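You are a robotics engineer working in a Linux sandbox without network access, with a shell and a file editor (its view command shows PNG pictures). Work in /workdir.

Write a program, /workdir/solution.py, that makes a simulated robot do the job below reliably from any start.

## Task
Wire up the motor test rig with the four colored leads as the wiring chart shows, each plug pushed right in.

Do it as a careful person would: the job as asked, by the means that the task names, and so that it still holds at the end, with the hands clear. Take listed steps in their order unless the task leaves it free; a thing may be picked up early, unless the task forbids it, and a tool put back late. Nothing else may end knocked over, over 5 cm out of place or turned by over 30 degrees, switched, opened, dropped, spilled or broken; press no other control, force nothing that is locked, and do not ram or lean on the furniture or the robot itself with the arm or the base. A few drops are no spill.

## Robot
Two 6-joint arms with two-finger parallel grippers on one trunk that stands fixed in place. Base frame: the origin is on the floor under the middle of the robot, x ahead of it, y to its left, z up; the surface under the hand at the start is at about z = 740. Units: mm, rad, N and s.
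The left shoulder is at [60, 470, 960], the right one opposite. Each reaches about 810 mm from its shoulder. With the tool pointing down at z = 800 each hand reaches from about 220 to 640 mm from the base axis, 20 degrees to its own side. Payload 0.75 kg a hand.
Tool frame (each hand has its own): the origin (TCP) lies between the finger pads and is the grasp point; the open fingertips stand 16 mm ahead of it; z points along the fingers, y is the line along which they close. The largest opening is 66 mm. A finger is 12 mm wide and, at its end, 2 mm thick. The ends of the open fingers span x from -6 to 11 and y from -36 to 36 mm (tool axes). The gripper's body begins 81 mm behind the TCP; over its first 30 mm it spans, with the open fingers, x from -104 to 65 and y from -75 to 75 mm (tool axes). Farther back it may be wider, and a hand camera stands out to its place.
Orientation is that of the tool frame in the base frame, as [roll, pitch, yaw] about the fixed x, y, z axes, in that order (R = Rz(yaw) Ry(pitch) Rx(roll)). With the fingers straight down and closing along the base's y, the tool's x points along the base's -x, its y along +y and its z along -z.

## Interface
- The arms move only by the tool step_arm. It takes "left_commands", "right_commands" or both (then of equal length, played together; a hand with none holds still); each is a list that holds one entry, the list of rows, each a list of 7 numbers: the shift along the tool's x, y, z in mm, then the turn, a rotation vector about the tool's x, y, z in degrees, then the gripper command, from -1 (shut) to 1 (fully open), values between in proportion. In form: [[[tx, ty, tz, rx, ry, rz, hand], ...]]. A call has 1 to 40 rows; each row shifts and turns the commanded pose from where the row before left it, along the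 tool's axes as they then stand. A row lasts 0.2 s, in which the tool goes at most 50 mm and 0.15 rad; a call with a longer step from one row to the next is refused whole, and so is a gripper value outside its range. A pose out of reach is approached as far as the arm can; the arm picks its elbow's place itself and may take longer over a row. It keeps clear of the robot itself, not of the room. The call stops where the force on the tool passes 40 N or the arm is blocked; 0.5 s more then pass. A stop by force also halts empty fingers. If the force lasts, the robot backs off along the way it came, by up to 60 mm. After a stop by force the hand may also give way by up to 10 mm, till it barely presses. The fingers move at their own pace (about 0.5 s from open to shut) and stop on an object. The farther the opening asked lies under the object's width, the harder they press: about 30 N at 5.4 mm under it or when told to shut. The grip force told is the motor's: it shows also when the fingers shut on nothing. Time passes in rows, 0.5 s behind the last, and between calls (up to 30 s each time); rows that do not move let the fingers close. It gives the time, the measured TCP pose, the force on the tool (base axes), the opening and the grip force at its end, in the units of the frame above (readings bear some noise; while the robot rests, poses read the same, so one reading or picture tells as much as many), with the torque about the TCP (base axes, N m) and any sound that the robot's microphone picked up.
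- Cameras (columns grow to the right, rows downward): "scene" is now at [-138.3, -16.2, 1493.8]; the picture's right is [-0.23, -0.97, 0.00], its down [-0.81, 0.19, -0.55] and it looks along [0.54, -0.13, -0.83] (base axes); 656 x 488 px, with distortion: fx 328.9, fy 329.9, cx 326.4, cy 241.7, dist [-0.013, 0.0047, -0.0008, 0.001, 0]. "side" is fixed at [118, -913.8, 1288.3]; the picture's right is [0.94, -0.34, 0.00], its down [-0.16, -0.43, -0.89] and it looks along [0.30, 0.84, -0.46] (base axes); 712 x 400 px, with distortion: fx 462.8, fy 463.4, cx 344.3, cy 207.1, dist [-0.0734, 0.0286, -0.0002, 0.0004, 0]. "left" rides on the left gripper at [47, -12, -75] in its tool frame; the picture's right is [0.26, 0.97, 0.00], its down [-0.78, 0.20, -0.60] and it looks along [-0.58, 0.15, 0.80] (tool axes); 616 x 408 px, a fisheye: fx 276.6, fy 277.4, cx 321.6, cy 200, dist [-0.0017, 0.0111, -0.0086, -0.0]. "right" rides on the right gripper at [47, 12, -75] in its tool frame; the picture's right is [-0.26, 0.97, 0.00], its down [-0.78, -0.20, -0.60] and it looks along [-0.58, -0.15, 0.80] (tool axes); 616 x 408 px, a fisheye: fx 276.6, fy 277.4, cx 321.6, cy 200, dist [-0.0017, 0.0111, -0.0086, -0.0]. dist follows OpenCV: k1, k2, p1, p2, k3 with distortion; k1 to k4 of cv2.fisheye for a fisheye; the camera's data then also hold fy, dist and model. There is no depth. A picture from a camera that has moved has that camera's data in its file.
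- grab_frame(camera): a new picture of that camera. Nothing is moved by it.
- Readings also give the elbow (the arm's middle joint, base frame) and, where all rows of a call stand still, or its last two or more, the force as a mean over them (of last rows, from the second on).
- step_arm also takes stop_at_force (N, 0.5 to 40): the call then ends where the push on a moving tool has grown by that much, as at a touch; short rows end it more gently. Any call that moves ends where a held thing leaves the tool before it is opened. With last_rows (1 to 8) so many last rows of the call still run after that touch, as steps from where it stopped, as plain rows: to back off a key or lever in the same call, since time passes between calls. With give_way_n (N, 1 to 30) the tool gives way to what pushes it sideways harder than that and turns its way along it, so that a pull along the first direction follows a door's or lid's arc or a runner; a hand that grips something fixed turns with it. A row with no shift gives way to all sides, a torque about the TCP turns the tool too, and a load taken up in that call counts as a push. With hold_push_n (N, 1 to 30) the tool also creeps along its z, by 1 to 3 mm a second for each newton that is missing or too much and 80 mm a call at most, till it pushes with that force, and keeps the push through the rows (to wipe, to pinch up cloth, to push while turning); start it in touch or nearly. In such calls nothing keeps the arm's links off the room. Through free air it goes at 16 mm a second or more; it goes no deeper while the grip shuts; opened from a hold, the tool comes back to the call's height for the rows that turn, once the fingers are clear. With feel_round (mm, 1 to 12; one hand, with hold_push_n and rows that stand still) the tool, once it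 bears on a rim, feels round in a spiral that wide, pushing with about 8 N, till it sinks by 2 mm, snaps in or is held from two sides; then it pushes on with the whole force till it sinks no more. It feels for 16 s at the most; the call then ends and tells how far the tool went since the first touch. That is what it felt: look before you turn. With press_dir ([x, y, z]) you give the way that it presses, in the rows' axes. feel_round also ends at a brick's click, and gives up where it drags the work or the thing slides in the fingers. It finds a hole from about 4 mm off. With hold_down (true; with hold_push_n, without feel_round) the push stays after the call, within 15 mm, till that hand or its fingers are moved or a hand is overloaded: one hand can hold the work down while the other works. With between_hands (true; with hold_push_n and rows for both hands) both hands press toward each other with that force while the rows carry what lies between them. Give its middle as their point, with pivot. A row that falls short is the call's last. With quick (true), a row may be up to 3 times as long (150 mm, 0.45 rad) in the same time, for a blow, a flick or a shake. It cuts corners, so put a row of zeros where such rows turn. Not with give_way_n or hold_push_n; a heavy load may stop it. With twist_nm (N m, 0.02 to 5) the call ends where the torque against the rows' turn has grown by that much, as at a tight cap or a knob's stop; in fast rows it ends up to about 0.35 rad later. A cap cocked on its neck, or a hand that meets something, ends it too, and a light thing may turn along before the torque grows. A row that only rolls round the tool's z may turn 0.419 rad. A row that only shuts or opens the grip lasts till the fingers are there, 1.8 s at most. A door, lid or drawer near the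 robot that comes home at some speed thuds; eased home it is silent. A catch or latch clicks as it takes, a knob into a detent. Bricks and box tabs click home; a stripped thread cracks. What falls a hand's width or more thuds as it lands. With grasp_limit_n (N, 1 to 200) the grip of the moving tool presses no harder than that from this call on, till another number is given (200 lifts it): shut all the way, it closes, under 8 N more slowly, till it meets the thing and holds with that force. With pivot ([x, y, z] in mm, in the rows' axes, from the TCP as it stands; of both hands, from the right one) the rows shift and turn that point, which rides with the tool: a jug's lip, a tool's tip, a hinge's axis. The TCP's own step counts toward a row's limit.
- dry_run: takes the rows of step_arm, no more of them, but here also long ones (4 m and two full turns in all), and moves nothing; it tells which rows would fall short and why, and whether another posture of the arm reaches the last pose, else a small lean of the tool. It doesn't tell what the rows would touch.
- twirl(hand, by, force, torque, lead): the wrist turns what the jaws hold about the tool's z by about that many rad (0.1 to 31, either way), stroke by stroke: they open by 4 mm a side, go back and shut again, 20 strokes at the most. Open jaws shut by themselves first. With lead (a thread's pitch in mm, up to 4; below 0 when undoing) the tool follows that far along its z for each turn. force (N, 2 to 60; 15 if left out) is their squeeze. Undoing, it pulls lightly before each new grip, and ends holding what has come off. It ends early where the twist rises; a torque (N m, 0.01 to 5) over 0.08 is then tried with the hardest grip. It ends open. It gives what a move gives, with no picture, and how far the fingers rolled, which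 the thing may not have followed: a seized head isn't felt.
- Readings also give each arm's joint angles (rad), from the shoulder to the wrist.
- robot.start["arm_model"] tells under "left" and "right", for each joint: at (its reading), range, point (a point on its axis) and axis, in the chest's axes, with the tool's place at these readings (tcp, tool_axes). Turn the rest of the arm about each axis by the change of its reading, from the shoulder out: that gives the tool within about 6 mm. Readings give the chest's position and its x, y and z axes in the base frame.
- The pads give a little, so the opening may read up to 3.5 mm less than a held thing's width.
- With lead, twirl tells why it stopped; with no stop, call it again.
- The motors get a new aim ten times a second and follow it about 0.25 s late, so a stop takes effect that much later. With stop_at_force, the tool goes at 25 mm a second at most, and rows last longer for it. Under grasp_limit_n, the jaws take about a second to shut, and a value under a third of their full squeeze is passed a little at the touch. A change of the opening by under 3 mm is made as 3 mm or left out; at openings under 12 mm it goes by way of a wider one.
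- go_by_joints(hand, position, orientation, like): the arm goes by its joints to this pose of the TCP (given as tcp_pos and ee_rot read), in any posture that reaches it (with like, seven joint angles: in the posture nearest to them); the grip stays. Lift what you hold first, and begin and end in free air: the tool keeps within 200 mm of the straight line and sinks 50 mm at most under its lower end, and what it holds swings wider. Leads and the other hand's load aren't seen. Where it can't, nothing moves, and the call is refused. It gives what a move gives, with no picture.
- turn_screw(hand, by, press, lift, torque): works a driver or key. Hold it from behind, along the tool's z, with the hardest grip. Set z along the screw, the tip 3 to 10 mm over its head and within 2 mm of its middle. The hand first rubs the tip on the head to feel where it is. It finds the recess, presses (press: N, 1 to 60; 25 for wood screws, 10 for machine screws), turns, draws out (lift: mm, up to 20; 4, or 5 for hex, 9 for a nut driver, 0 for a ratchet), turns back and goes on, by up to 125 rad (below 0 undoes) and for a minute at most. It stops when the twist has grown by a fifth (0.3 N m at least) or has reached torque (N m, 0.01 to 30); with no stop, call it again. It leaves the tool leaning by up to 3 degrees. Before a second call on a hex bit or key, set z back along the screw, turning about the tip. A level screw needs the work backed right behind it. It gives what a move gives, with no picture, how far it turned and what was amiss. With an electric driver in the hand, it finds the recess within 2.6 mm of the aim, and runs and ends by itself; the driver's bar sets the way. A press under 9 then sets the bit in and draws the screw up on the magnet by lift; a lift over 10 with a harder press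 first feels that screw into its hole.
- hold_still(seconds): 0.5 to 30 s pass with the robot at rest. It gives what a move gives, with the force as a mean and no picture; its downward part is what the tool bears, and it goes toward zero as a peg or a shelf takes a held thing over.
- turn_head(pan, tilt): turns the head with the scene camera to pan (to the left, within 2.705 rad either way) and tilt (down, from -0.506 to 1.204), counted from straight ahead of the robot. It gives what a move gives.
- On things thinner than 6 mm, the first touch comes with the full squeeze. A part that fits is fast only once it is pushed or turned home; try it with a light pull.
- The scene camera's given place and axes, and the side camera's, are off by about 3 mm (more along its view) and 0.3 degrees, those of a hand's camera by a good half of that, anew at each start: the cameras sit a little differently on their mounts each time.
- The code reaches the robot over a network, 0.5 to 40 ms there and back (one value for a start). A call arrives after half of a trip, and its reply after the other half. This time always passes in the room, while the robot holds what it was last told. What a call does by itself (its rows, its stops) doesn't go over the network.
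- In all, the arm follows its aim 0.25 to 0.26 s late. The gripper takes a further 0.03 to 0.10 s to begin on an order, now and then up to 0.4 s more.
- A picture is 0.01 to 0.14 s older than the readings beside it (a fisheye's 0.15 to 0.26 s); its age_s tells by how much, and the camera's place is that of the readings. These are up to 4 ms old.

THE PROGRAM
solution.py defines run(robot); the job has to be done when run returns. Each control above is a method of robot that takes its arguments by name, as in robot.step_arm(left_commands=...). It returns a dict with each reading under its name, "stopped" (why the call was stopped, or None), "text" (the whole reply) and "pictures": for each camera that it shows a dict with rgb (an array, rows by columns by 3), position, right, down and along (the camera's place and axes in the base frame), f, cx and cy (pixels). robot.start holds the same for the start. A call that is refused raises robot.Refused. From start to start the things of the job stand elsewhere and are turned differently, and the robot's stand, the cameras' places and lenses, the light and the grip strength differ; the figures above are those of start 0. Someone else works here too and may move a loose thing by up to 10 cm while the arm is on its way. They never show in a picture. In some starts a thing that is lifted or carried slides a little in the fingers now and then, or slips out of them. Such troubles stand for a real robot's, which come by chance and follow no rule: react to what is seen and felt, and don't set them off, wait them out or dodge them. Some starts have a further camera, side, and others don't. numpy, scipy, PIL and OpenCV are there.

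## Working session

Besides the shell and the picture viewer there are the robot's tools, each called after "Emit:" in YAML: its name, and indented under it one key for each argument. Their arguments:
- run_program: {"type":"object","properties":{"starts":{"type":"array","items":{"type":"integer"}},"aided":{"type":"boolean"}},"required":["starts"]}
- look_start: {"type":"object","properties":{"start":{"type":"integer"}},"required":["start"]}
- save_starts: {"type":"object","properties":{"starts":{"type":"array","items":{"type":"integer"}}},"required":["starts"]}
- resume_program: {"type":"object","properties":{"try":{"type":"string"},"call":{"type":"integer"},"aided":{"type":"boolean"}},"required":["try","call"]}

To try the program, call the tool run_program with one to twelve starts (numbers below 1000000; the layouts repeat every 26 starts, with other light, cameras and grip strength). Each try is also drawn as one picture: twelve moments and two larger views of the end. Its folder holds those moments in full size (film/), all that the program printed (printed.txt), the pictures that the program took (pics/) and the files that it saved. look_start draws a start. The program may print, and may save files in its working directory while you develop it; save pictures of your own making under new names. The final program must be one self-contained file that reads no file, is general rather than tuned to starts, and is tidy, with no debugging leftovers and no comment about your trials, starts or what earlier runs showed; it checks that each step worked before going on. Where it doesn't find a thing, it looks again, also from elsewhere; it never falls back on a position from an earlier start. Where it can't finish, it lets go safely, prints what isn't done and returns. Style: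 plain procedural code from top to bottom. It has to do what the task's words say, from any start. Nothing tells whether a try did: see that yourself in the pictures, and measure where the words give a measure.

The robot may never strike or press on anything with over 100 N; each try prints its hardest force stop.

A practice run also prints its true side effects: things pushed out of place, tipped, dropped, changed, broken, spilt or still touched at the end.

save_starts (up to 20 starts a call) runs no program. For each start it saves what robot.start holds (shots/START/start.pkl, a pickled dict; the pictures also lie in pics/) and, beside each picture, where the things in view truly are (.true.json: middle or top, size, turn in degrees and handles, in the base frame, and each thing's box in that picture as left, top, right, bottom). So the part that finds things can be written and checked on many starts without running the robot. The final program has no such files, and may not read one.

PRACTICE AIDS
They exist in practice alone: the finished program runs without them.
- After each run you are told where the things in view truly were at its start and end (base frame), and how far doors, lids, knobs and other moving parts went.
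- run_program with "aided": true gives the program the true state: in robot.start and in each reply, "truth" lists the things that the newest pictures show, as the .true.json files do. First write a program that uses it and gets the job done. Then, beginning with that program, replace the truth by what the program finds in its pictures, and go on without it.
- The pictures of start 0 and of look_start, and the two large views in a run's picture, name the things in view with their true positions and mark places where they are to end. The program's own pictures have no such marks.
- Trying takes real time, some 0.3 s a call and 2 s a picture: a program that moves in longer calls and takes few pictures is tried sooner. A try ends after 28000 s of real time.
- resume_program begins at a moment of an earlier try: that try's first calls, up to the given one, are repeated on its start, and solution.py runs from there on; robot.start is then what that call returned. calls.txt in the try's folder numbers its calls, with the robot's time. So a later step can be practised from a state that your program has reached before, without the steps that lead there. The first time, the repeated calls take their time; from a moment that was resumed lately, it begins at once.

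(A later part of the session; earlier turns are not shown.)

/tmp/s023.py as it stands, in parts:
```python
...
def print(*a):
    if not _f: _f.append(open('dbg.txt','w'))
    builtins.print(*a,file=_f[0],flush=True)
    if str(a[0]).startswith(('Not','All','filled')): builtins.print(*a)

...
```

View /workdir/runs/048_start208/film.png

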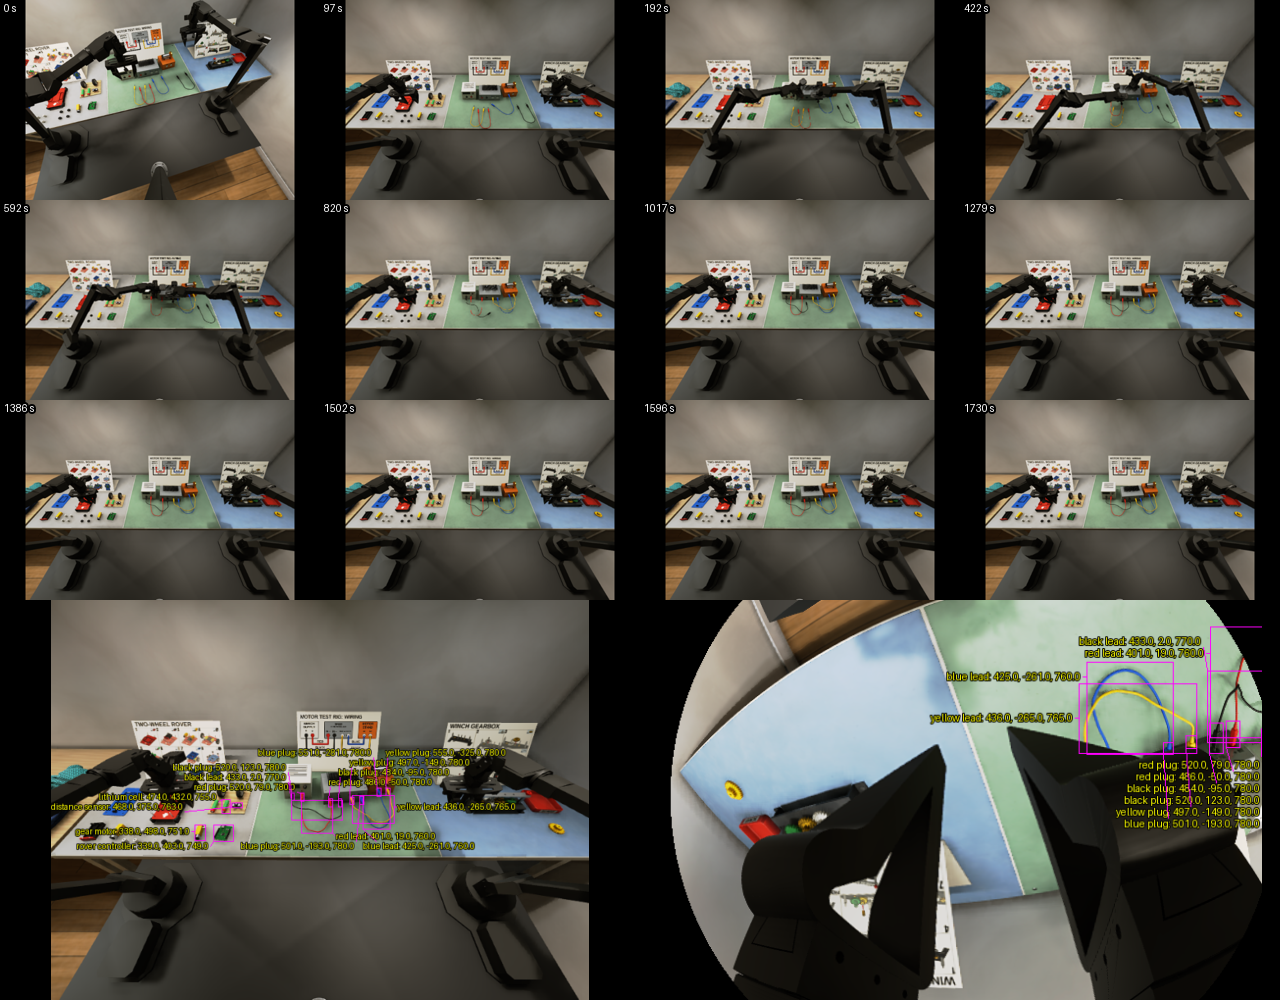

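```bash
cd /workdir && sed -n 207,360p runs/048_start208/dbg.txt | cut -c1-230
```

```text
== black 775 [(array([ 308., -104.]), -120, 1.11)]
 plan right [ 308.  -104.   745.5] -120 tilt 0.25 True ('controller', 'IN-') (array([386. , -72. , 745.5]), -30) 9.8
   table black ['[ 298.1 -104.4  751.1] -113 m2.22 s0.93 r0.0 p0.00', '[ 300.5 -101.3  740.8] -112 m2.06 s0.96 r0.6 p0.32', '[ 299.5 -102.4  744.3] -112 m2.04 s0.93 r0.0 p0.29']
   table black ['[ 300.4 -108.4  753.4] -115 m2.41 s0.89 r0.0 p0.01', '[ 299.8 -108.   752.6] -117 m2.14 s0.75 r-0.6 p0.06', '[ 301.1 -106.3  751.5] -116 m2.11 s0.71 r0.6 p0.04']
   table black ['[ 298.7 -115.9  752.7] -110 m2.15 s0.53 r0.0 p0.00', '[ 298.5 -116.8  754.6] -112 m2.11 s0.67 r0.0 p0.32', '[ 299.6 -117.4  754.8] -109 m2.03 s0.59 r-0.6 p0.31']
   down [-0.1 -1.2 -6.5] -9.5 [-2.5 -7.5 14.9] 2.4
   grip 10.0 32.2 [-0.4 -1.2 -1. ] [1.2 1.2 3.3]
RESULT relay
   down [0.8 0.4 2.8] -0.5 [-4.7 -5.8  6.8] 2.0
== black 821 [(array([376., -84.]), -50, 1.04)]
 plan right [376.  -84.  745.5] -50 tilt 0.45 False ('controller', 'IN-') 0 4.9
   table black ['[355.3 -85.4 743.8] -46 m2.59 s0.98 r0.0 p0.29', '[354.3 -84.9 741.7] -43 m2.57 s0.78 r0.0 p0.00', '[358.9 -91.1 735.3] -42 m2.33 s0.67 r0.6 p0.10']
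   table black ['[358.2 -87.  744. ] -47 m2.79 s0.89 r0.0 p0.28', '[355.8 -84.  743.8] -48 m2.78 s0.70 r0.0 p0.00', '[357.8 -88.  741.9] -46 m2.59 s0.64 r-0.6 p0.05']
   table black ['[360.3 -87.1 744.8] -47 m2.83 s0.84 r0.0 p0.27', '[360.5 -89.  741. ] -49 m2.74 s0.75 r0.6 p0.32', '[360.8 -87.2 743.7] -49 m2.72 s0.55 r0.0 p-0.00']
   down [ 0.6  1.6 -2.7] -7.0 [-0.2  1.7  6.9] 2.2
   grip 10.0 32.1 [-0.7  0.1  0. ] [ 3.1  6.4 -0.5]
   box IN- [-12.   -3.7  -5.5] [0.8 0.8 2. ] 0.87
   socket moved [ 6.9 -5.5 -1.4] 1.0 tip [-32.5  -1.2  41.3] 0.66 at [-70.4  18.2  -6.7]
   socket moved [ 0.9 -3.3  0.2] 1.0 tip [-32.5  -1.2  41.3] 1 at [-23.1   4.2  -2.3]
   socket moved [0.1 0.9 0.3] 1.0 tip [-32.5  -1.2  41.3] 1 at [-6.9 -0.3  0.3]
     in [0. 0.] [-3.7  0.1  0.9] 0.4:-9 3.9:-9 5.0:-9 6.9:-9 7.9:-9 [ 7.9 -0.1 -0.6] T [-5.1 18.5  0.5] y43 p-1 box[586 -94]0
     push 5 [ 9.1 -0.4 -0.3] [ 0.7  2.8 -7.6] T [-4.2 19.6  0.5] y46 p-1 box[586 -94]0
     push 7 [12.3 -0.  -0.1] [-0.9  5.  -5.7] T [-6.1 23.4 -0. ] y58 p-2 box[586 -94]0
     push 7 [14.9 -0.1 -0.2] [-4.5  0.9 -5.2] T [-3.7 23.1 -0. ] y57 p-2 box[586 -94]0
     push 7 [16.1  0.3 -0.7] [-3.9  2.8 -5.6] T [-0.1 21.3 -0.5] y51 p-1 box[586 -94]0
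     push 7 [16.6  0.3 -1.2] [-4.9  2.3 -6.3] T [11.6  2.7  0. ] y9 p0 box[586 -94]0
     push 9 [17.8  0.  -1.3] [-6.9  1.5 -4.3] T [12.2  4.7  0. ] y13 p0 box[586 -94]0
     push 9 [18.5  0.1 -1.3] [-8.1 -0.3 -3.3] T [12.7  7.8  0. ] y17 p0 box[586 -94]0
     push 11 [21.3 -1.1 -1.1] [-9.  -0.3 -3.8] T [ 7.6 17.5 -0.5] y38 p-1 box[589 -96]0
     push 11 [23.9 -0.7 -0.4] [-9.2  1.6 -8.1] T [-1.5 27.2 -0. ] y61 p-2 box[591 -96]0
     push 11 [25.5 -0.1 -0.7] [-7.3  3.2 -6.6] T [-4.3 27.  -0. ] y66 p-2 box[593 -95]-1
     push 11 [26.6 -0.6 -0.7] [-9.5  0.8 -6.2] T [-2.4 27.1 -0. ] y62 p-2 box[594 -96]-1
     push 11 [29.6 -2.1 -0.7] [-7.5  1.3 -5.4] T [-0.1 26.3 -0. ] y59 p-2 box[597 -97]-1
     push -5 [27.5 -2.6 -1.2] [ 1.5 -3.4 -1.3] T [ 5.8 20.4 -0.5] y39 p-1 box[597 -98]-1
     push -7 [23.9 -2.3 -2.6] [ 2.5 -2.1 -3.2] T [ -2.1 -22.1   0.5] y-52 p1 box[597 -98]-1
     push -9 [12.1  5.7 -7.3] [-0.3 -1.  -2.6] T [-20.5 -18.7  -4. ] y-64 p2 box[597 -98]-1
RESULT not in True
   down [ 1.5  2.1 -3.1] -8.0 [-1.3 -0.3  6.8] 2.2
 box controller [536.5 -96.7 740. ] -1 0.91
== black 943 [(array([498., -64.]), 10, 1.03)]
 plan right [498.  -64.  745.5] 10 tilt 0.62 False ('controller', 'IN-') 0.15 9.0
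   table black ['[494.5 -74.  733.4] 5 m2.56 s0.91 r-0.6 p0.18', '[488.7 -74.4 739.4] 5 m2.51 s0.91 r-0.6 p0.27', '[496.  -73.8 733.4] 6 m2.33 s0.67 r0.6 p0.11']
   table black ['[503.3 -76.4 732.7] 10 m2.44 s0.54 r0.0 p0.00', '[508.4 -75.5 731.4] 10 m2.42 s0.65 r0.6 p0.06', '[499.7 -76.3 735.3] 10 m2.41 s0.64 r-0.6 p0.04']
   table black ['[507.4 -71.3 733.4] 21 m2.29 s0.55 r0.0 p0.00', '[508.2 -71.1 735. ] 20 m2.09 s0.48 r0.6 p0.05', '[506.9 -72.  733.1] 22 m2.06 s0.45 r-0.6 p0.10']
   down [ 2.   2.3 10.1] 3.0 [-3.  -2.  11.9] 5.0
   grip 10.0 32.1 [0.  1.5 0.8] [-3.8 -4.1  2.7]
   box IN- [-8.  -8.5 -5.1] [-0.1 -0.   1.1] 0.81
   socket moved [12.9 -7.  -2.5] 0.9 tip [-24.8   1.6  47.4] 0.58 at [-79.   23.9  -5.3]
   socket moved [-3.5 -2.8  1.8] 0.63 tip [-24.8   1.6  47.4] 1 at [-17.1   6.5  -0.7]
   socket moved [-0.1  0.2  0.3] 0.31 tip [-24.8   1.6  47.4] 1 at [-8.  -1.1  0.1]
   socket moved [ 0.6 -0.8  0.1] 0.47 tip [-24.8   1.6  47.4] 1 at [-21.6   2.    1.9]
   socket moved [ 22.8  10.4 -20.4] 0.0 tip [-26.6   1.3  55.1] 0.61 at [-62.5  15.7  -1.2]
   socket moved [-11.3  10.6  -4. ] 0.0 tip [-21.8   0.5  49.7] 0.72 at [-76.1  13.2  -0.6]
   socket moved [ 24.9  -8.1 -17.5] 0.0 tip [-23.7   0.4  52.8] 0.64 at [-65.8  22.1  -2. ]
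RESULT not in True
   down [ 2.2  1.7 -4.3] -8.0 [-0.7  1.   6.1] 2.7
== black 1017 [(array([488., -64.]), 10, 1.1)]
 plan right [488.  -64.  745.5] 10 tilt 0.45 False ('controller', 'IN-') 0 7.5
   table black ['[467.9 -71.  747.9] 8 m2.60 s0.98 r0.0 p0.28', '[467.5 -71.  745.2] 7 m2.58 s0.78 r0.0 p0.00', '[475.5 -69.9 737.5] 11 m2.27 s0.60 r0.6 p0.09']
   table black ['[468.4 -73.  746.1] 8 m2.82 s0.74 r0.0 p0.00', '[470.6 -72.7 747.4] 8 m2.79 s0.89 r0.0 p0.27', '[474.1 -72.4 743.1] 11 m2.59 s0.64 r0.6 p0.15']
   table black ['[474.4 -73.1 745.9] 8 m2.69 s0.84 r0.0 p0.24', '[473.8 -73.6 743.5] 10 m2.62 s0.58 r0.0 p0.00', '[474.4 -74.2 743.3] 6 m2.57 s0.71 r0.6 p0.32']
   down [ 1.5  0.5 -2.8] -7.0 [-1.8 -2.3  5.4] 2.1
   grip 10.0 32.0 [ 0.  -0.  -0.5] [-3.3 -3.6  2.5]
   path right -0.03 -0.04 85 0.15
   box IN- [-11.3  -3.9  -5.6] [0.6 1.  2. ] 0.87
   socket moved [ 6.4 -5.8 -1.6] 1.0 tip [-31.   -0.7  38.6] 0.6 at [-72.6  18.3  -5.2]
   socket moved [ 1.2 -2.7  0.6] 1.0 tip [-31.   -0.7  38.6] 1 at [-22.3   4.4  -0.4]
   socket moved [-0.2  1.1  0.1] 1.0 tip [-31.   -0.7  38.6] 1 at [-7.4 -0.2  0.3]
     in [0. 0.] [-3.5  0.2 -0.2] 1.3:-2 3.1:-3 4.2:-2 5.6:-2 6.8:-4 8.2:-6 [ 8.2  0.6 -0.6] T [ 1.2 15.9 -0.5] y31 p-1 box[597 -98]-1
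     push 5 [ 8.6  0.1 -0.2] [-4.9 -0.3 -5.3] T [-5.6 22.8  0.5] y51 p-1 box[597 -98]-1
     push 7 [ 9.6 -0.1  0.1] [-4.9  0.7 -4.8] T [-7.2 24.6  0.5] y57 p-1 box[597 -98]-1
     push 7 [10.8 -0.   0.3] [-3.1  2.1 -6.4] T [-7.1 25.2 -0. ] y59 p-2 box[597 -98]-1
     push 7 [11.6 -0.5  0.8] [-5.1  1.5 -5.6] T [-9.7 26.5 -0.6] y69 p-3 box[596 -98]-1
     push 9 [12.8 -1.2  1.2] [-3.7  2.9 -7.5] T [-12.2  27.6  -0.6] y76 p-3 box[596 -98]-1
     push 9 [13.5 -1.9  1.1] [-6.7 -0.4 -5.8] T [-8.2 29.3 -0.6] y71 p-3 box[596 -99]0
     push 11 [14.7 -3.4  0.4] [-9.6 -0.8 -6.5] T [-2.6 25.7 -0. ] y59 p-2 box[ 597 -100]0
     push 11 [15.3 -3.9  0.1] [-10.3  -0.8  -8.1] T [-3.4 26.7 -0. ] y63 p-2 box[ 597 -100]0
     push 13 [20.1 -6.7  0.9] [-8.2  0.5 -6. ] T [-11.3  29.4  -0. ] y79 p-2 box[ 601 -103]0
     push 13 [22.9 -6.6  1.7] [-10.3  -0.8  -6.8] T [-9.8 28.8  0.4] y77 p-3 box[ 604 -103]-1
     push 13 [25.9 -7.2  2.2] [-10.8  -1.   -7. ] T [-8.7 28.   0.4] y74 p-3 box[ 607 -104]-2
     push -5 [23.6 -7.6 -0.1] [ 1.1 -4.6 -3.7] T [-13.9  31.3  -0.5] y83 p-1 box[ 606 -105]-1
     push -7 [22.  -7.9 -0.1] [ 4.1 -3.7 -3.4] T [-4.  27.8 -0.5] y61 p-1 box[ 606 -105]-1
     push -9 [20.8 -7.9 -0.3] [ 6.9 -3.3 -4. ] T [ 4.8 20.4 -0.5] y39 p-1 box[ 605 -105]-1
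     push -9 [20.2 -8.3 -0. ] [ 9.6 -1.9 -5.7] T [ 9.  10.8  0. ] y18 p0 box[ 605 -105]-1
     push -11 [18.8 -8.2 -0.1] [10.4 -2.7 -5.3] T [ 4.1 20.  -0.5] y38 p-1 box[ 604 -105]-1
     push -11 [17.7 -8.4 -0.1] [ 8.9 -2.3 -3.5] T [10.2  5.7  0. ] y8 p0 box[ 603 -105]-1
     push -11 [15.5 -8.4 -0.5] [ 6.9 -4.5 -3. ] T [-0.5 23.8 -0.5] y48 p-1 box[ 602 -105]-1
RESULT not in True
   ! right 1131 ['stopped in row 2 (right hand): the force on the tool passed its limit at 40 N (the readings are from after the stop); the commanded pose is now the measured one']
 box controller [ 513.1 -102.   740. ] -2 0.9
== black 1139 [(array([556., 480.]), -140, 0.68)]
 plan right [428.  -62.  745.5] -30 tilt 0.25 False None (array([450. , -80. , 745.5]), -30) -2.0
   cable black ['[415.  -83.  745.5] -10 s0.77', '[446.  -84.  745.5] 10 s0.70']
   cable black ['[417.  -68.  745.5] -30 s0.77', '[446.  -78.  745.5] -10 s0.41']
   cable black ['[400.  -81.  745.5] -50 s0.67', '[ 445.  -101.   745.5] -0 s0.34']
   down [ 0.9  1.1 -1.6] -7.0 [ -7.2 -10.6   7.6] 1.7
   grip 0.0 24.6 [ 1.2 -1.9 -0.6] [-0.6 -2.7  1.7]
RESULT tug False
== black 1176 [(array([556., 388.]), -150, 0.68)]
 plan right [458.  -82.  745.5] -180 tilt 0.55 True None (array([350. , -60. , 745.5]), -180) -4.4
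   cable black ['[465.  -88.  745.5] -170 s0.89', '[420.  -81.  745.5] -220 s0.76']
   cable black ['[465.  -82.  745.5] -180 s0.91', '[435.  -73.  745.5] -220 s0.49']
   cable black ['[444.  -95.  745.5] -220 s0.62', '[ 468.  -102.   745.5] -170 s0.42']
RESULT tug False
== black 1191 [(array([556., 388.]), -150, 0.68)]
 plan left [556.  388.  745.5] -150 tilt 0.12 False ('controller', 'IN-') (array([314. ,   0. , 745.5]), -90) 15.9
   table black ['[556.9 385.3 744.7] -19 m1.37 s0.42 r0.0 p-0.00', '[555.8 385.5 745.9] -20 m1.36 s0.55 r0.6 p0.05', '[557.4 385.2 745. ] -20 m1.29 s0.48 r-0.6 p0.05']
 plan left [556.9 385.3 745.5] -19 tilt 0.25 False ('controller', 'IN-') (array([314. ,   0. , 745.5]), -90) 15.7
   table black ['[531.2 378.5 746. ] -91 m1.08 s0.51 r0.0 p0.00', '[530.8 378.5 748.2] -88 m0.95 s0.51 r-0.6 p0.05', '[530.4 379.  745.8] -87 m0.93 s0.49 r0.6 p0.05']
 plan left [531.2 378.5 745.5] -91 tilt 0.62 False ('controller', 'IN-') -0.3 10.1
   table black ['[529.9 378.8 743.6] 147 m1.84 s0.50 r0.0 p-0.00', '[528.9 375.1 741.3] 153 m1.82 s0.61 r-0.6 p0.04', '[518.2 380.1 746.8] 77 m1.78 s0.50 r0.0 p0.00']
 plan left [529.9 378.8 745.5] 147 tilt 0 False ('controller', 'IN-') (array([314. ,   0. , 745.5]), -90) 16.6
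   table black []
RESULT no approach
== black 1236 [(array([556., 480.]), -140, 0.68)]
 plan left [556.  480.  745.5] -140 tilt 0.25 False ('controller', 'IN-') (array([314. ,   0. , 745.5]), -90) 15.8
   table black ['[559.7 481.  747.8] 3 m1.87 s0.58 r0.0 p-0.00', '[559.4 480.3 746.8] 1 m1.75 s0.59 r0.6 p0.06', '[560.5 481.4 749.1] -3 m1.70 s0.59 r0.0 p0.29']
 plan left [559.7 481.  745.5] 3 tilt 0.25 False ('controller', 'IN-') (array([314. ,   0. , 745.5]), -90) 15.7
   table black ['[541.1 475.6 746.2] -173 m1.17 s0.56 r0.0 p0.00', '[541.7 474.7 745.9] -171 m1.11 s0.63 r-0.6 p0.04', '[541.4 474.6 745.4] -172 m1.04 s0.60 r-0.6 p0.30']
 plan left [541.1 475.6 745.5] -173 tilt 0.25 True ('controller', 'IN-') (array([338. ,  96. , 745.5]), -90) 16.6
   table black ['[535.3 470.8 743.6] -149 m1.49 s0.46 r0.0 p-0.00', '[535.  471.2 743.4] -151 m1.35 s0.45 r0.6 p0.05', '[534.6 471.3 745.3] -151 m1.35 s0.45 r-0.6 p0.04']
 plan left [535.3 470.8 745.5] -149 tilt 0.25 False ('controller', 'IN-') (array([314. ,   0. , 745.5]), -90) 15.8
   table black ['[564.3 470.2 748.9] -95 m1.19 s0.54 r0.0 p0.00', '[563.4 471.6 747.4] -96 m0.98 s0.47 r0.6 p0.04', '[564.  471.4 747.1] -99 m0.97 s0.51 r0.0 p0.29']
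RESULT no approach
== black 1279 [(array([556., 480.]), -140, 0.68)]
 plan left [556.  480.  745.5] -140 tilt 0.25 False ('controller', 'IN-') (array([314. ,   0. , 745.5]), -90) 15.8
   table black ['[559.7 480.3 747.7] 1 m1.82 s0.54 r0.0 p-0.00', '[559.3 479.4 746.2] -1 m1.74 s0.59 r0.6 p0.05', '[560.  483.6 747.9] 2 m1.65 s0.55 r0.6 p0.29']
 plan left [559.7 480.3 745.5] 1 tilt 0.25 False ('controller', 'IN-') (array([314. ,   0. , 745.5]), -90) 15.7
   table black ['[542.  475.5 744.4] -175 m1.28 s0.60 r0.0 p0.00', '[538.2 464.5 745.9] -8 m1.24 s0.41 r-0.6 p0.29', '[539.7 462.8 744.8] -8 m1.24 s0.40 r0.0 p0.30']
 plan left [542.  475.5 745.5] -175 tilt 0.25 True ('controller', 'IN-') (array([338. ,  96. , 745.5]), -90) 16.6
   table black ['[536.4 471.9 750.3] 25 m1.51 s0.40 r0.6 p0.04', '[547.7 465.8 743.3] -6 m1.17 s0.55 r0.0 p0.00', '[548.5 466.7 742.7] -4 m0.93 s0.44 r-0.6 p0.06']
 plan left [536.4 471.9 745.5] 25 tilt 0.55 False ('controller', 'IN-') -0.3 11.6
   table black ['[535.1 469.7 751.6] -133 m1.86 s0.64 r0.6 p0.08', '[545.3 475.9 741.7] -139 m1.80 s0.59 r-0.6 p0.04', '[540.6 473.4 746.9] -145 m1.79 s0.44 r0.0 p0.00']
RESULT no approach
== black 1312 [(array([556., 480.]), -140, 0.69)]
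 plan right [484.  -80.  745.5] -180 tilt 0.55 True None (array([370. , -80. , 745.5]), -180) 0.9
   cable black ['[473.  -87.  745.5] -180 s0.82', '[443.  -90.  745.5] -180 s0.62']
   cable black ['[475.  -91.  745.5] -170 s0.93', '[444.  -93.  745.5] -190 s0.52']
   cable black ['[476.  -78.  745.5] -180 s0.75', '[446.  -72.  745.5] -210 s0.39']
   down [ 1.1  1.2 -3.6] -7.0 [-1.8 -0.7  7.9] 1.9
   grip 4.0 32.7 [-0.1 -1.5 -1. ] [-5.5 -8.3  4. ]
RESULT tug False
== black 1346 [(array([556., 480.]), -140, 0.68)]
 plan left [556.  480.  745.5] -140 tilt 0.25 False ('controller', 'IN-') (array([338. ,  96. , 745.5]), -90) 15.6
   table black ['[559.9 480.9 747.8] 2 m1.78 s0.52 r0.0 p0.00', '[560.4 481.3 748.4] 2 m1.70 s0.57 r-0.6 p0.05', '[560.1 480.5 748.1] 0 m1.65 s0.52 r0.6 p0.05']
 plan left [559.9 480.9 745.5] 2 tilt 0.25 False ('controller', 'IN-') (array([338. ,  96. , 745.5]), -90) 15.5
   table black ['[541.8 475.7 743.7] -173 m1.22 s0.58 r0.0 p-0.00', '[542.1 474.7 744.2] -171 m1.13 s0.61 r-0.6 p0.04', '[540.1 474.4 744.4] -170 m1.03 s0.51 r0.6 p0.05']
 plan left [541.8 475.7 745.5] -173 tilt 0.25 True ('controller', 'IN-') (array([338. ,  96. , 745.5]), -90) 16.5
   table black ['[546.9 465.7 744.8] 0 m1.25 s0.51 r0.0 p0.00', '[548.9 465.6 744.9] 2 m0.97 s0.41 r0.0 p0.30']
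 plan left [546.9 465.7 745.5] 0 tilt 0.25 False ('controller', 'IN-') (array([338. ,  96. , 745.5]), -90) 15.5
   table black ['[548.6 466.  746.4] 3 m1.45 s0.42 r0.0 p-0.00', '[550.3 467.3 744.4] -0 m1.43 s0.53 r-0.6 p0.05', '[548.5 467.4 745.6] -1 m1.33 s0.43 r0.6 p0.05']
   table black []
RESULT not taken
== black 1386 [(array([558., 480.]), -140, 0.71)]
```

```bash
cd /workdir; cat > po.py <<'E'
import re,sys,glob,numpy as np
for f in sorted(sum([glob.glob(f'runs/{r}_start*/dbg.txt') for r in sys.argv[1:]],[])):
    L=open(f).read().split('\n'); i=0; held=False
    while i<len(L):
        if L[i].startswith('     in '): held=False
        if L[i].startswith('   hold'): held=True
        if L[i].startswith(' plan'): plan=re.findall(r"'(.*?)'",L[i])
        if L[i].startswith('     push -5'):
            S=[]
            j=i-1 if L[i-1].startswith('     push') else i
            while L[j].startswith(('     push','   !')):
                if L[j].startswith('     push'):
                    a=re.findall(r'\[(.*?)\]',L[j]); bx=re.search(r'box\[ *(\d+)',L[j])
                    S.append('%s:%.0f/%.0f%s'%(L[j].split()[1],float(a[0].split()[0]),float(a[1].split()[0]),'('+bx.group(1)[1:]+')' if bx else ''))
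                else: S.append('POP' if 'pop' in L[j] else '!')
                j+=1
            print(f[5:-8],plan[-1:],'H' if held else ' ',' '.join(S),'|',L[j][:22].strip()); i=j
        i+=1
E
python po.py 035 036 037 038 039 040 041 042 047 048
```

```text
036_start0 ['IN-']   -5:19/-2(86) -7:18/-1(86) -7:18/1(86) -9:16/0(86) -9:12/-6(86) POP | == OUT A 116
036_start0 ['IN-']   -5:17/-1(86) -7:16/-3(86) -7:16/0(86) -9:15/2(86) -9:12/-5(86) -9:8/-7(86) POP | == OUT A 185
036_start0 ['IN-']   -5:17/0(86) -7:17/-0(86) -7:17/-0(86) -9:16/1(86) -9:15/3(86) -9:14/0(86) | fast
036_start0 ['IN-']   -13:3/-5(86) -5:-3/-6(86) -7:-10/-5(86) | Not done: supply -, su
036_start19 ['OUT A']   -5:16/-4(00) -7:16/-3(00) -7:15/-4(00) -9:15/-2(00) -9:14/-3(00) -9:14/0(00) | fast
036_start19 ['OUT A']   -13:-22/-6(00) -5:-34/-5(00) | == OUT A 123
036_start19 ['OUT A']   -5:20/-4(02) -7:18/-3(02) -7:13/-5(02) POP | == OUT A 190
036_start7 ['OUT A']   -5:17/-2(06) -7:17/0(06) -7:16/1(06) -9:15/3(06) -9:14/3(06) -9:8/-4(06) POP | == OUT A 109
036_start7 ['OUT A']   -5:18/-3(06) -7:18/-2(06) -7:17/-1(06) -9:16/0(06) -9:15/1(06) -9:12/-5(06) POP | == OUT A 182
036_start7 ['OUT A']   -5:18/-3(06) -7:18/-2(06) -7:18/-1(06) -9:16/-0(06) -9:11/-4(06) POP | == M2 252
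036_start7 ['OUT A']   -5:29/-1(18) -7:29/0(18) -7:28/1(18) -9:28/5(18) -9:28/2(18) -9:27/2(18) | fast
036_start7 ['OUT A']   -17:16/-1(18) -5:8/-4(18) | Not done: supply -, su
037_start0 ['IN-']   -5:19/-4(86) -7:19/0(86) -9:19/2(86) -9:18/1(86) -11:16/1(86) -11:12/-5(86) POP -11:6/-2(86) | == OUT A 120
037_start0 ['IN-']   -5:20/-2(88) -7:19/2(88) -9:17/2(88) -9:13/-4(88) POP -11:6/-5(88) | == OUT A 193
037_start0 ['IN-']   -5:26/-5(94) -7:26/-2(94) -9:25/-3(94) -9:21/-7(94) -11:17/-4(94) | == M2 262
037_start0 ['IN-']   -5:19/-5(30) -7:19/-5(30) -9:18/-0(30) -9:18/-0(30) -11:16/-0(30) -11:13/-7(30) POP -11:8/-6(30) | == M2 335
037_start0 ['IN-']   -5:20/-8(30) -7:20/-6(30) -9:20/-4(30) -9:20/-5(30) -11:19/-6(30) -11:19/-4(30) -11:18/-3(30) -13:18/-4(30) | stuck
037_start1 ['IN-']   -5:20/5(36) -7:19/5(36) -9:18/6(36) -9:14/2(36) POP -11:6/0(36) | == OUT A 119
037_start1 ['IN-']   -5:21/-2(41) -7:19/-3(41) -9:18/2(41) -9:12/-6(41) | == OUT A 183
037_start1 ['IN-']   -5:24/-1(45) -7:23/3(45) -9:22/-0(45) -9:21/1(45) -11:16/-6(45) POP | == M2 266
037_start1 ['IN-']   -5:20/-4(56) -7:19/-3(56) -9:19/0(56) -9:18/0(56) -11:14/-5(56) POP -11:7/-7(56) | == M2 337
037_start1 ['IN-']   -5:18/-4(58) -7:12/-8(58) | == M2 402
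037_start1 ['IN-']   -5:20/-6(58) -7:20/-0(58) -9:19/-1(58) -9:15/-5(58) -11:9/-7(58) | == IN- 464
037_start1 ['IN-']   -5:22/-4(51) -7:22/-2(51) -9:21/3(51) -9:20/2(51) -11:20/3(51) -11:19/2(50) -11:18/4(50) -13:16/4(49) | stuck
037_start12 ['OUT A']   -5:19/-2(01) -7:19/0(01) -9:18/0(01) -9:17/0(01) -11:14/2(01) -11:11/0(01) POP | == OUT A 116
037_start12 ['OUT A']   -5:22/-5(09) -7:21/-3(09) -9:20/1(09) -9:18/2(08) -11:14/0(08) | == OUT A 187
037_start12 ['OUT A']   -5:22/-2(12) -7:22/-3(12) -9:21/1(12) -9:21/0(12) -11:20/4(11) -11:20/-2(11) -11:19/-0(11) -13:19/2(11) | stuck
037_start15 ['OUT A']   -5:14/-4(80) -7:14/-0(80) -9:14/2(80) -9:13/2(80) -11:11/1(80) -11:5/-0(80) POP | == OUT A 113
037_start15 ['OUT A']   -5:18/-1(80) -7:17/2(80) -9:15/4(80) -9:10/-1(80) POP -11:-14/-6(80) | == OUT A 178
037_start15 ['OUT A']   -5:19/-7(81) -7:18/-5(81) -9:18/-1(81) -9:18/-2(81) -11:16/1(81) -11:16/1(81) -11:16/2(81) -13:11/1(81) POP | == M2 246
037_start15 ['OUT A']   -5:20/-2(79) -7:20/0(79) -9:18/-0(79) -9:13/-6(79) POP | == M2 344
037_start15 ['OUT A']   -5:20/-2(79) -7:20/-2(79) -9:19/-3(79) -9:17/0(79) -11:11/-5(79) POP | == IN- 417
037_start15 ['OUT A']   -5:21/-6(81) -7:20/-3(81) -9:20/-3(81) -9:19/-2(81) -11:19/-0(81) -11:18/0(81) -11:18/0(81) -13:17/-0(81) | stuck
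037_start19 ['OUT A']   -5:16/-7(99) -7:15/-3(99) -9:15/-1(99) -9:14/-3(99) -11:14/-3(99) -11:13/-0(99) -11:13/-4(99) -13:12/3(99) | stuck
037_start21 ['OUT A']   -5:16/-1(30) -7:6/-2(30) | == OUT A 134
037_start21 ['OUT A']   -5:17/-4(87) -7:8/-5(87) | == M2 231
037_start21 ['OUT A']   -5:17/-4(87) -7:8/-7(87) | == M2 291
037_start21 ['OUT A']   -5:20/-10(35) -7:15/-13(35) -9:3/-12(35) | == OUT A 424
037_start21 ['OUT A']   -5:21/-18(39) -7:18/-14(39) -9:17/-13(39) -9:15/-11(39) | == OUT A 674
037_start23 ['OUT A']   -5:18/-6(87) -7:18/-1(87) -9:18/-1(87) -9:17/0(87) -11:16/0(87) -11:16/-1(87) -11:16/-3(87) -13:15/-2(87) | stuck
037_start3 ['IN-']   -5:27/-11(78) -7:26/-8(78) -9:23/-7(78) -9:19/-10(78) | == OUT A 152
037_start3 ['IN-']   -5:19/-8(86) -7:16/-7(86) -9:-1/-10(86) | == IN- 230
037_start3 ['IN-']   -5:20/-4(92) | stuck
037_start4 ['OUT A']   -5:21/-2(62) -7:21/-0(62) -9:20/1(62) -9:19/-0(62) -11:18/3(62) -11:14/-5(62) POP -11:7/-4(62) | == OUT A 122
037_start4 ['OUT A']   -5:19/-5(62) -7:18/-6(62) -9:18/-2(62) -9:18/-2(62) -11:18/-3(62) -11:17/-4(62) -11:17/-1(62) -13:16/-2(62) | stuck
037_start6 ['OUT A']   -5:22/-4(98) -7:22/0(98) -9:21/0(98) -9:20/1(98) -11:14/-2(98) POP | == OUT A 114
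037_start6 ['OUT A']   -5:21/-4(03) -7:19/-3(03) -9:16/-1(03) -9:-3/-6(03) | == OUT A 175
037_start6 ['OUT A']   -5:20/-6(06) -7:17/-3(06) -9:-0/-7(06) | == M2 232
037_start7 ['OUT A']   -5:17/-3(06) -7:17/-1(06) -9:15/1(06) -9:15/0(06) -11:9/-4(06) POP | == OUT A 110
037_start7 ['OUT A']   -5:19/-4(07) -7:19/-2(07) -9:17/1(07) -9:15/1(07) -11:9/-5(07) POP | == M2 201
037_start7 ['OUT A']   -5:20/-1(14) -7:19/2(14) -9:17/2(14) -9:9/-3(14) POP | == M2 294
037_start7 ['OUT A']   -5:22/-1(14) -7:22/3(14) -9:20/2(14) -9:12/-4(14) POP | == IN- 364
037_start7 ['OUT A']   -5:20/-8(07) -7:20/-4(07) -9:20/-3(07) -9:19/-2(07) -11:19/-1(07) -11:18/-0(07) -11:17/-1(07) -13:17/2(07) | stuck
037_start9 ['IN-']   -5:15/-2(14) -7:14/-2(14) -9:13/0(14) -9:9/-3(14) POP -11:-7/-4(14) | == OUT A 115
037_start9 ['IN-']   -5:15/-3(14) -7:15/-0(14) -9:14/2(14) -9:14/1(14) -11:12/4(14) -11:7/-2(14) POP | == OUT A 178
037_start9 ['IN-']   -5:18/-2(15) -7:18/-1(15) -9:17/4(15) -9:16/2(15) -11:15/2(15) -11:9/-3(15) POP | == IN- 251
037_start9 ['IN-']   -5:20/-3(19) -7:17/-1(19) -9:10/-5(19) | == IN- 331
037_start9 ['IN-']   -5:21/-5(25) -7:20/-1(25) -9:17/-1(24) -9:10/-6(23) | == IN- 404
037_start9 ['IN-']   -5:23/-5(29) -7:23/-3(29) -9:22/-4(29) -9:20/-6(29) -11:17/-6(29) -11:15/-5(29) | == + 480
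037_start9 ['IN-']   -5:18/-5(37) -7:12/-8(37) | == OUT A 601
037_start9 ['IN-']   -5:17/-5(41) -7:17/-3(41) -9:16/-2(41) -9:12/-6(41) POP -11:-4/-8(41) | == IN- 681
038_start39 ['M1']   15:26/-11(57) -5:24/3(56) -7:22/4(56) -9:18/4(56) -9:5/-1(56) | path right -0.01 -0
040_start26 ['M2']   19:25/-14(37) -5:25/-3(37) -7:21/-11(37) -9:17/-10(37) -9:13/-7(37) | path right -0.04 -0
040_start30 ['OUT A'] H 15:24/-28(79) -5:28/-6(79) -7:28/-9(79) -9:28/-5(79) -9:28/-8(79) -11:26/-10(79) -11:22/-5(79) -11:19/-6(79) -13:14/-5(79) | path right 0.03 -0.
041_start27 ['IN-']   13:26/-12(47) -5:25/-0(47) -7:24/3(47) -9:23/5(47) -9:21/4(47) -11:2/-3(47) | box IN- [18.1 -5.1
041_start27 ['IN-']   13:28/-16(59) -5:27/-2(59) -7:24/1(59) -9:22/4(58) -9:21/4(58) -11:2/-4(58) | RESULT not in True
041_start27 ['IN-']   13:27/-14(69) -5:25/-2(69) -7:22/-1(69) -9:5/-6(69) | path right -0.1 -0.
041_start30 ['IN-']   15:27/-14(82) -5:25/-2(82) -7:21/-3(82) -9:8/-7(82) | path right 0.01 -0.
041_start50 ['M2']   17:25/-19(13) -5:22/-9(13) -7:19/-10(13) -9:14/-11(13) | path right -0.08 -0
041_start50 ['M2']   -5:22/4(21) | box M2 [ 14.1 -18.
042_start53 ['IN+'] H 17:27/-20(39) -5:26/-2(39) -7:24/-1(39) -9:18/-3(38) | path left 0.02 -0.0
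042_start53 ['IN+'] H 17:30/-23(45) -5:30/-10(45) -7:28/-8(44) -9:28/-2(44) -9:24/-4(44) -11:6/-8(44) | RESULT not in True
042_start57 ['M2']   13:26/-15(59) -5:22/-4(59) -7:16/-4(59) | path right -0.0 -0.
042_start60 ['M1']   17:25/-16(25) -5:24/-1(25) -7:24/-1(25) -9:23/5(25) -9:22/4(25) -11:21/5(25) -11:21/6(25) -11:20/5(25) -13:19/8(25) | box M1 [15.6  5.7 -
042_start60 ['M1']   -5:11/1(25) -7:9/2(25) -9:4/-1(25) -9:-5/-1(25) | path right -0.0 -0.
042_start64 ['M2']   15:29/-12(18) -5:29/-5(18) -7:28/-1(18) -9:28/0(18) -9:24/-8(18) -11:20/-3(18) | path right -0.05 -0
042_start64 ['M2']   17:24/-18(23) -5:23/-5(23) -7:20/-2(23) -9:18/-6(23) -9:8/-6(23) | RESULT not in True
042_start64 ['M2']   19:24/-15(29) -5:22/-8(29) -7:18/-6(29) -9:13/-8(29) | path right -0.1 -0.
042_start64 ['M1']   19:27/-16(41) -5:23/-6(41) -7:20/-7(41) -9:14/-9(41) | path right -0.06 -0
047_start122 ['OUT A']   13:26/-16(71) -5:25/-1(71) -7:25/1(71) -9:24/3(71) -9:20/2(71) -11:-2/-4(71) | box OUT A [18.1 -3.
047_start122 ['OUT A']   13:27/-15(81) -5:27/-4(81) -7:26/-2(81) -9:22/1(81) -9:3/-5(81) | RESULT not in True
047_start131 ['IN-']   13:27/-13(46) -5:25/-0(46) -7:24/3(46) -9:22/2(46) -9:19/1(46) -11:2/-2(46) | box IN- [ 5.4 -1.3
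047_start131 ['IN-']   11:25/-14(57) -5:21/-5(57) -7:14/-4(57) | RESULT not in True
047_start131 ['IN-'] H 17:28/-21(60) -5:21/-4(60) -7:12/-3(60) | box IN- [-1.7  2.8
047_start131 ['IN-'] H 15:30/-31(60) -5:23/-10(60) -7:14/-8(60) | RESULT not in True
047_start64 ['M1']   19:26/-15(22) -5:26/-3(22) -7:25/2(22) -9:24/3(22) -9:24/4(22) -11:23/6(22) -11:23/3(22) -11:22/7(22) -13:21/5(21) | box M1 [18.8 -1.  -
047_start64 ['M1']   -5:8/-4(21) -7:6/-1(21) -9:2/-2(21) -9:-6/-2(21) | path right -0.06 -0
047_start64 ['-']   17:27/-12(79) -5:26/-0(79) -7:26/6(79) -9:25/11(79) -9:22/0(79) -11:16/-0(79) | box - [ 4.5 -2.1 -3
048_start208 ['IN-']   11:30/-8(97) -5:28/2(97) -7:24/2(97) -9:12/-0(97) | RESULT not in True
048_start208 ['IN-']   13:26/-11(07) -5:24/1(06) -7:22/4(06) -9:21/7(05) -9:20/10(05) -11:19/10(04) -11:18/9(03) -11:16/7(02) | RESULT not in True
048_start214 ['OUT A']   13:29/-13(07) -5:28/-1(07) -7:28/1(07) -9:27/2(07) -9:24/-2(07) -11:20/-0(07) | RESULT not in True
048_start231 ['IN-']   11:27/-17(95) -5:26/-7(95) -7:23/-7(95) -9:18/-7(95) | RESULT not in True
```

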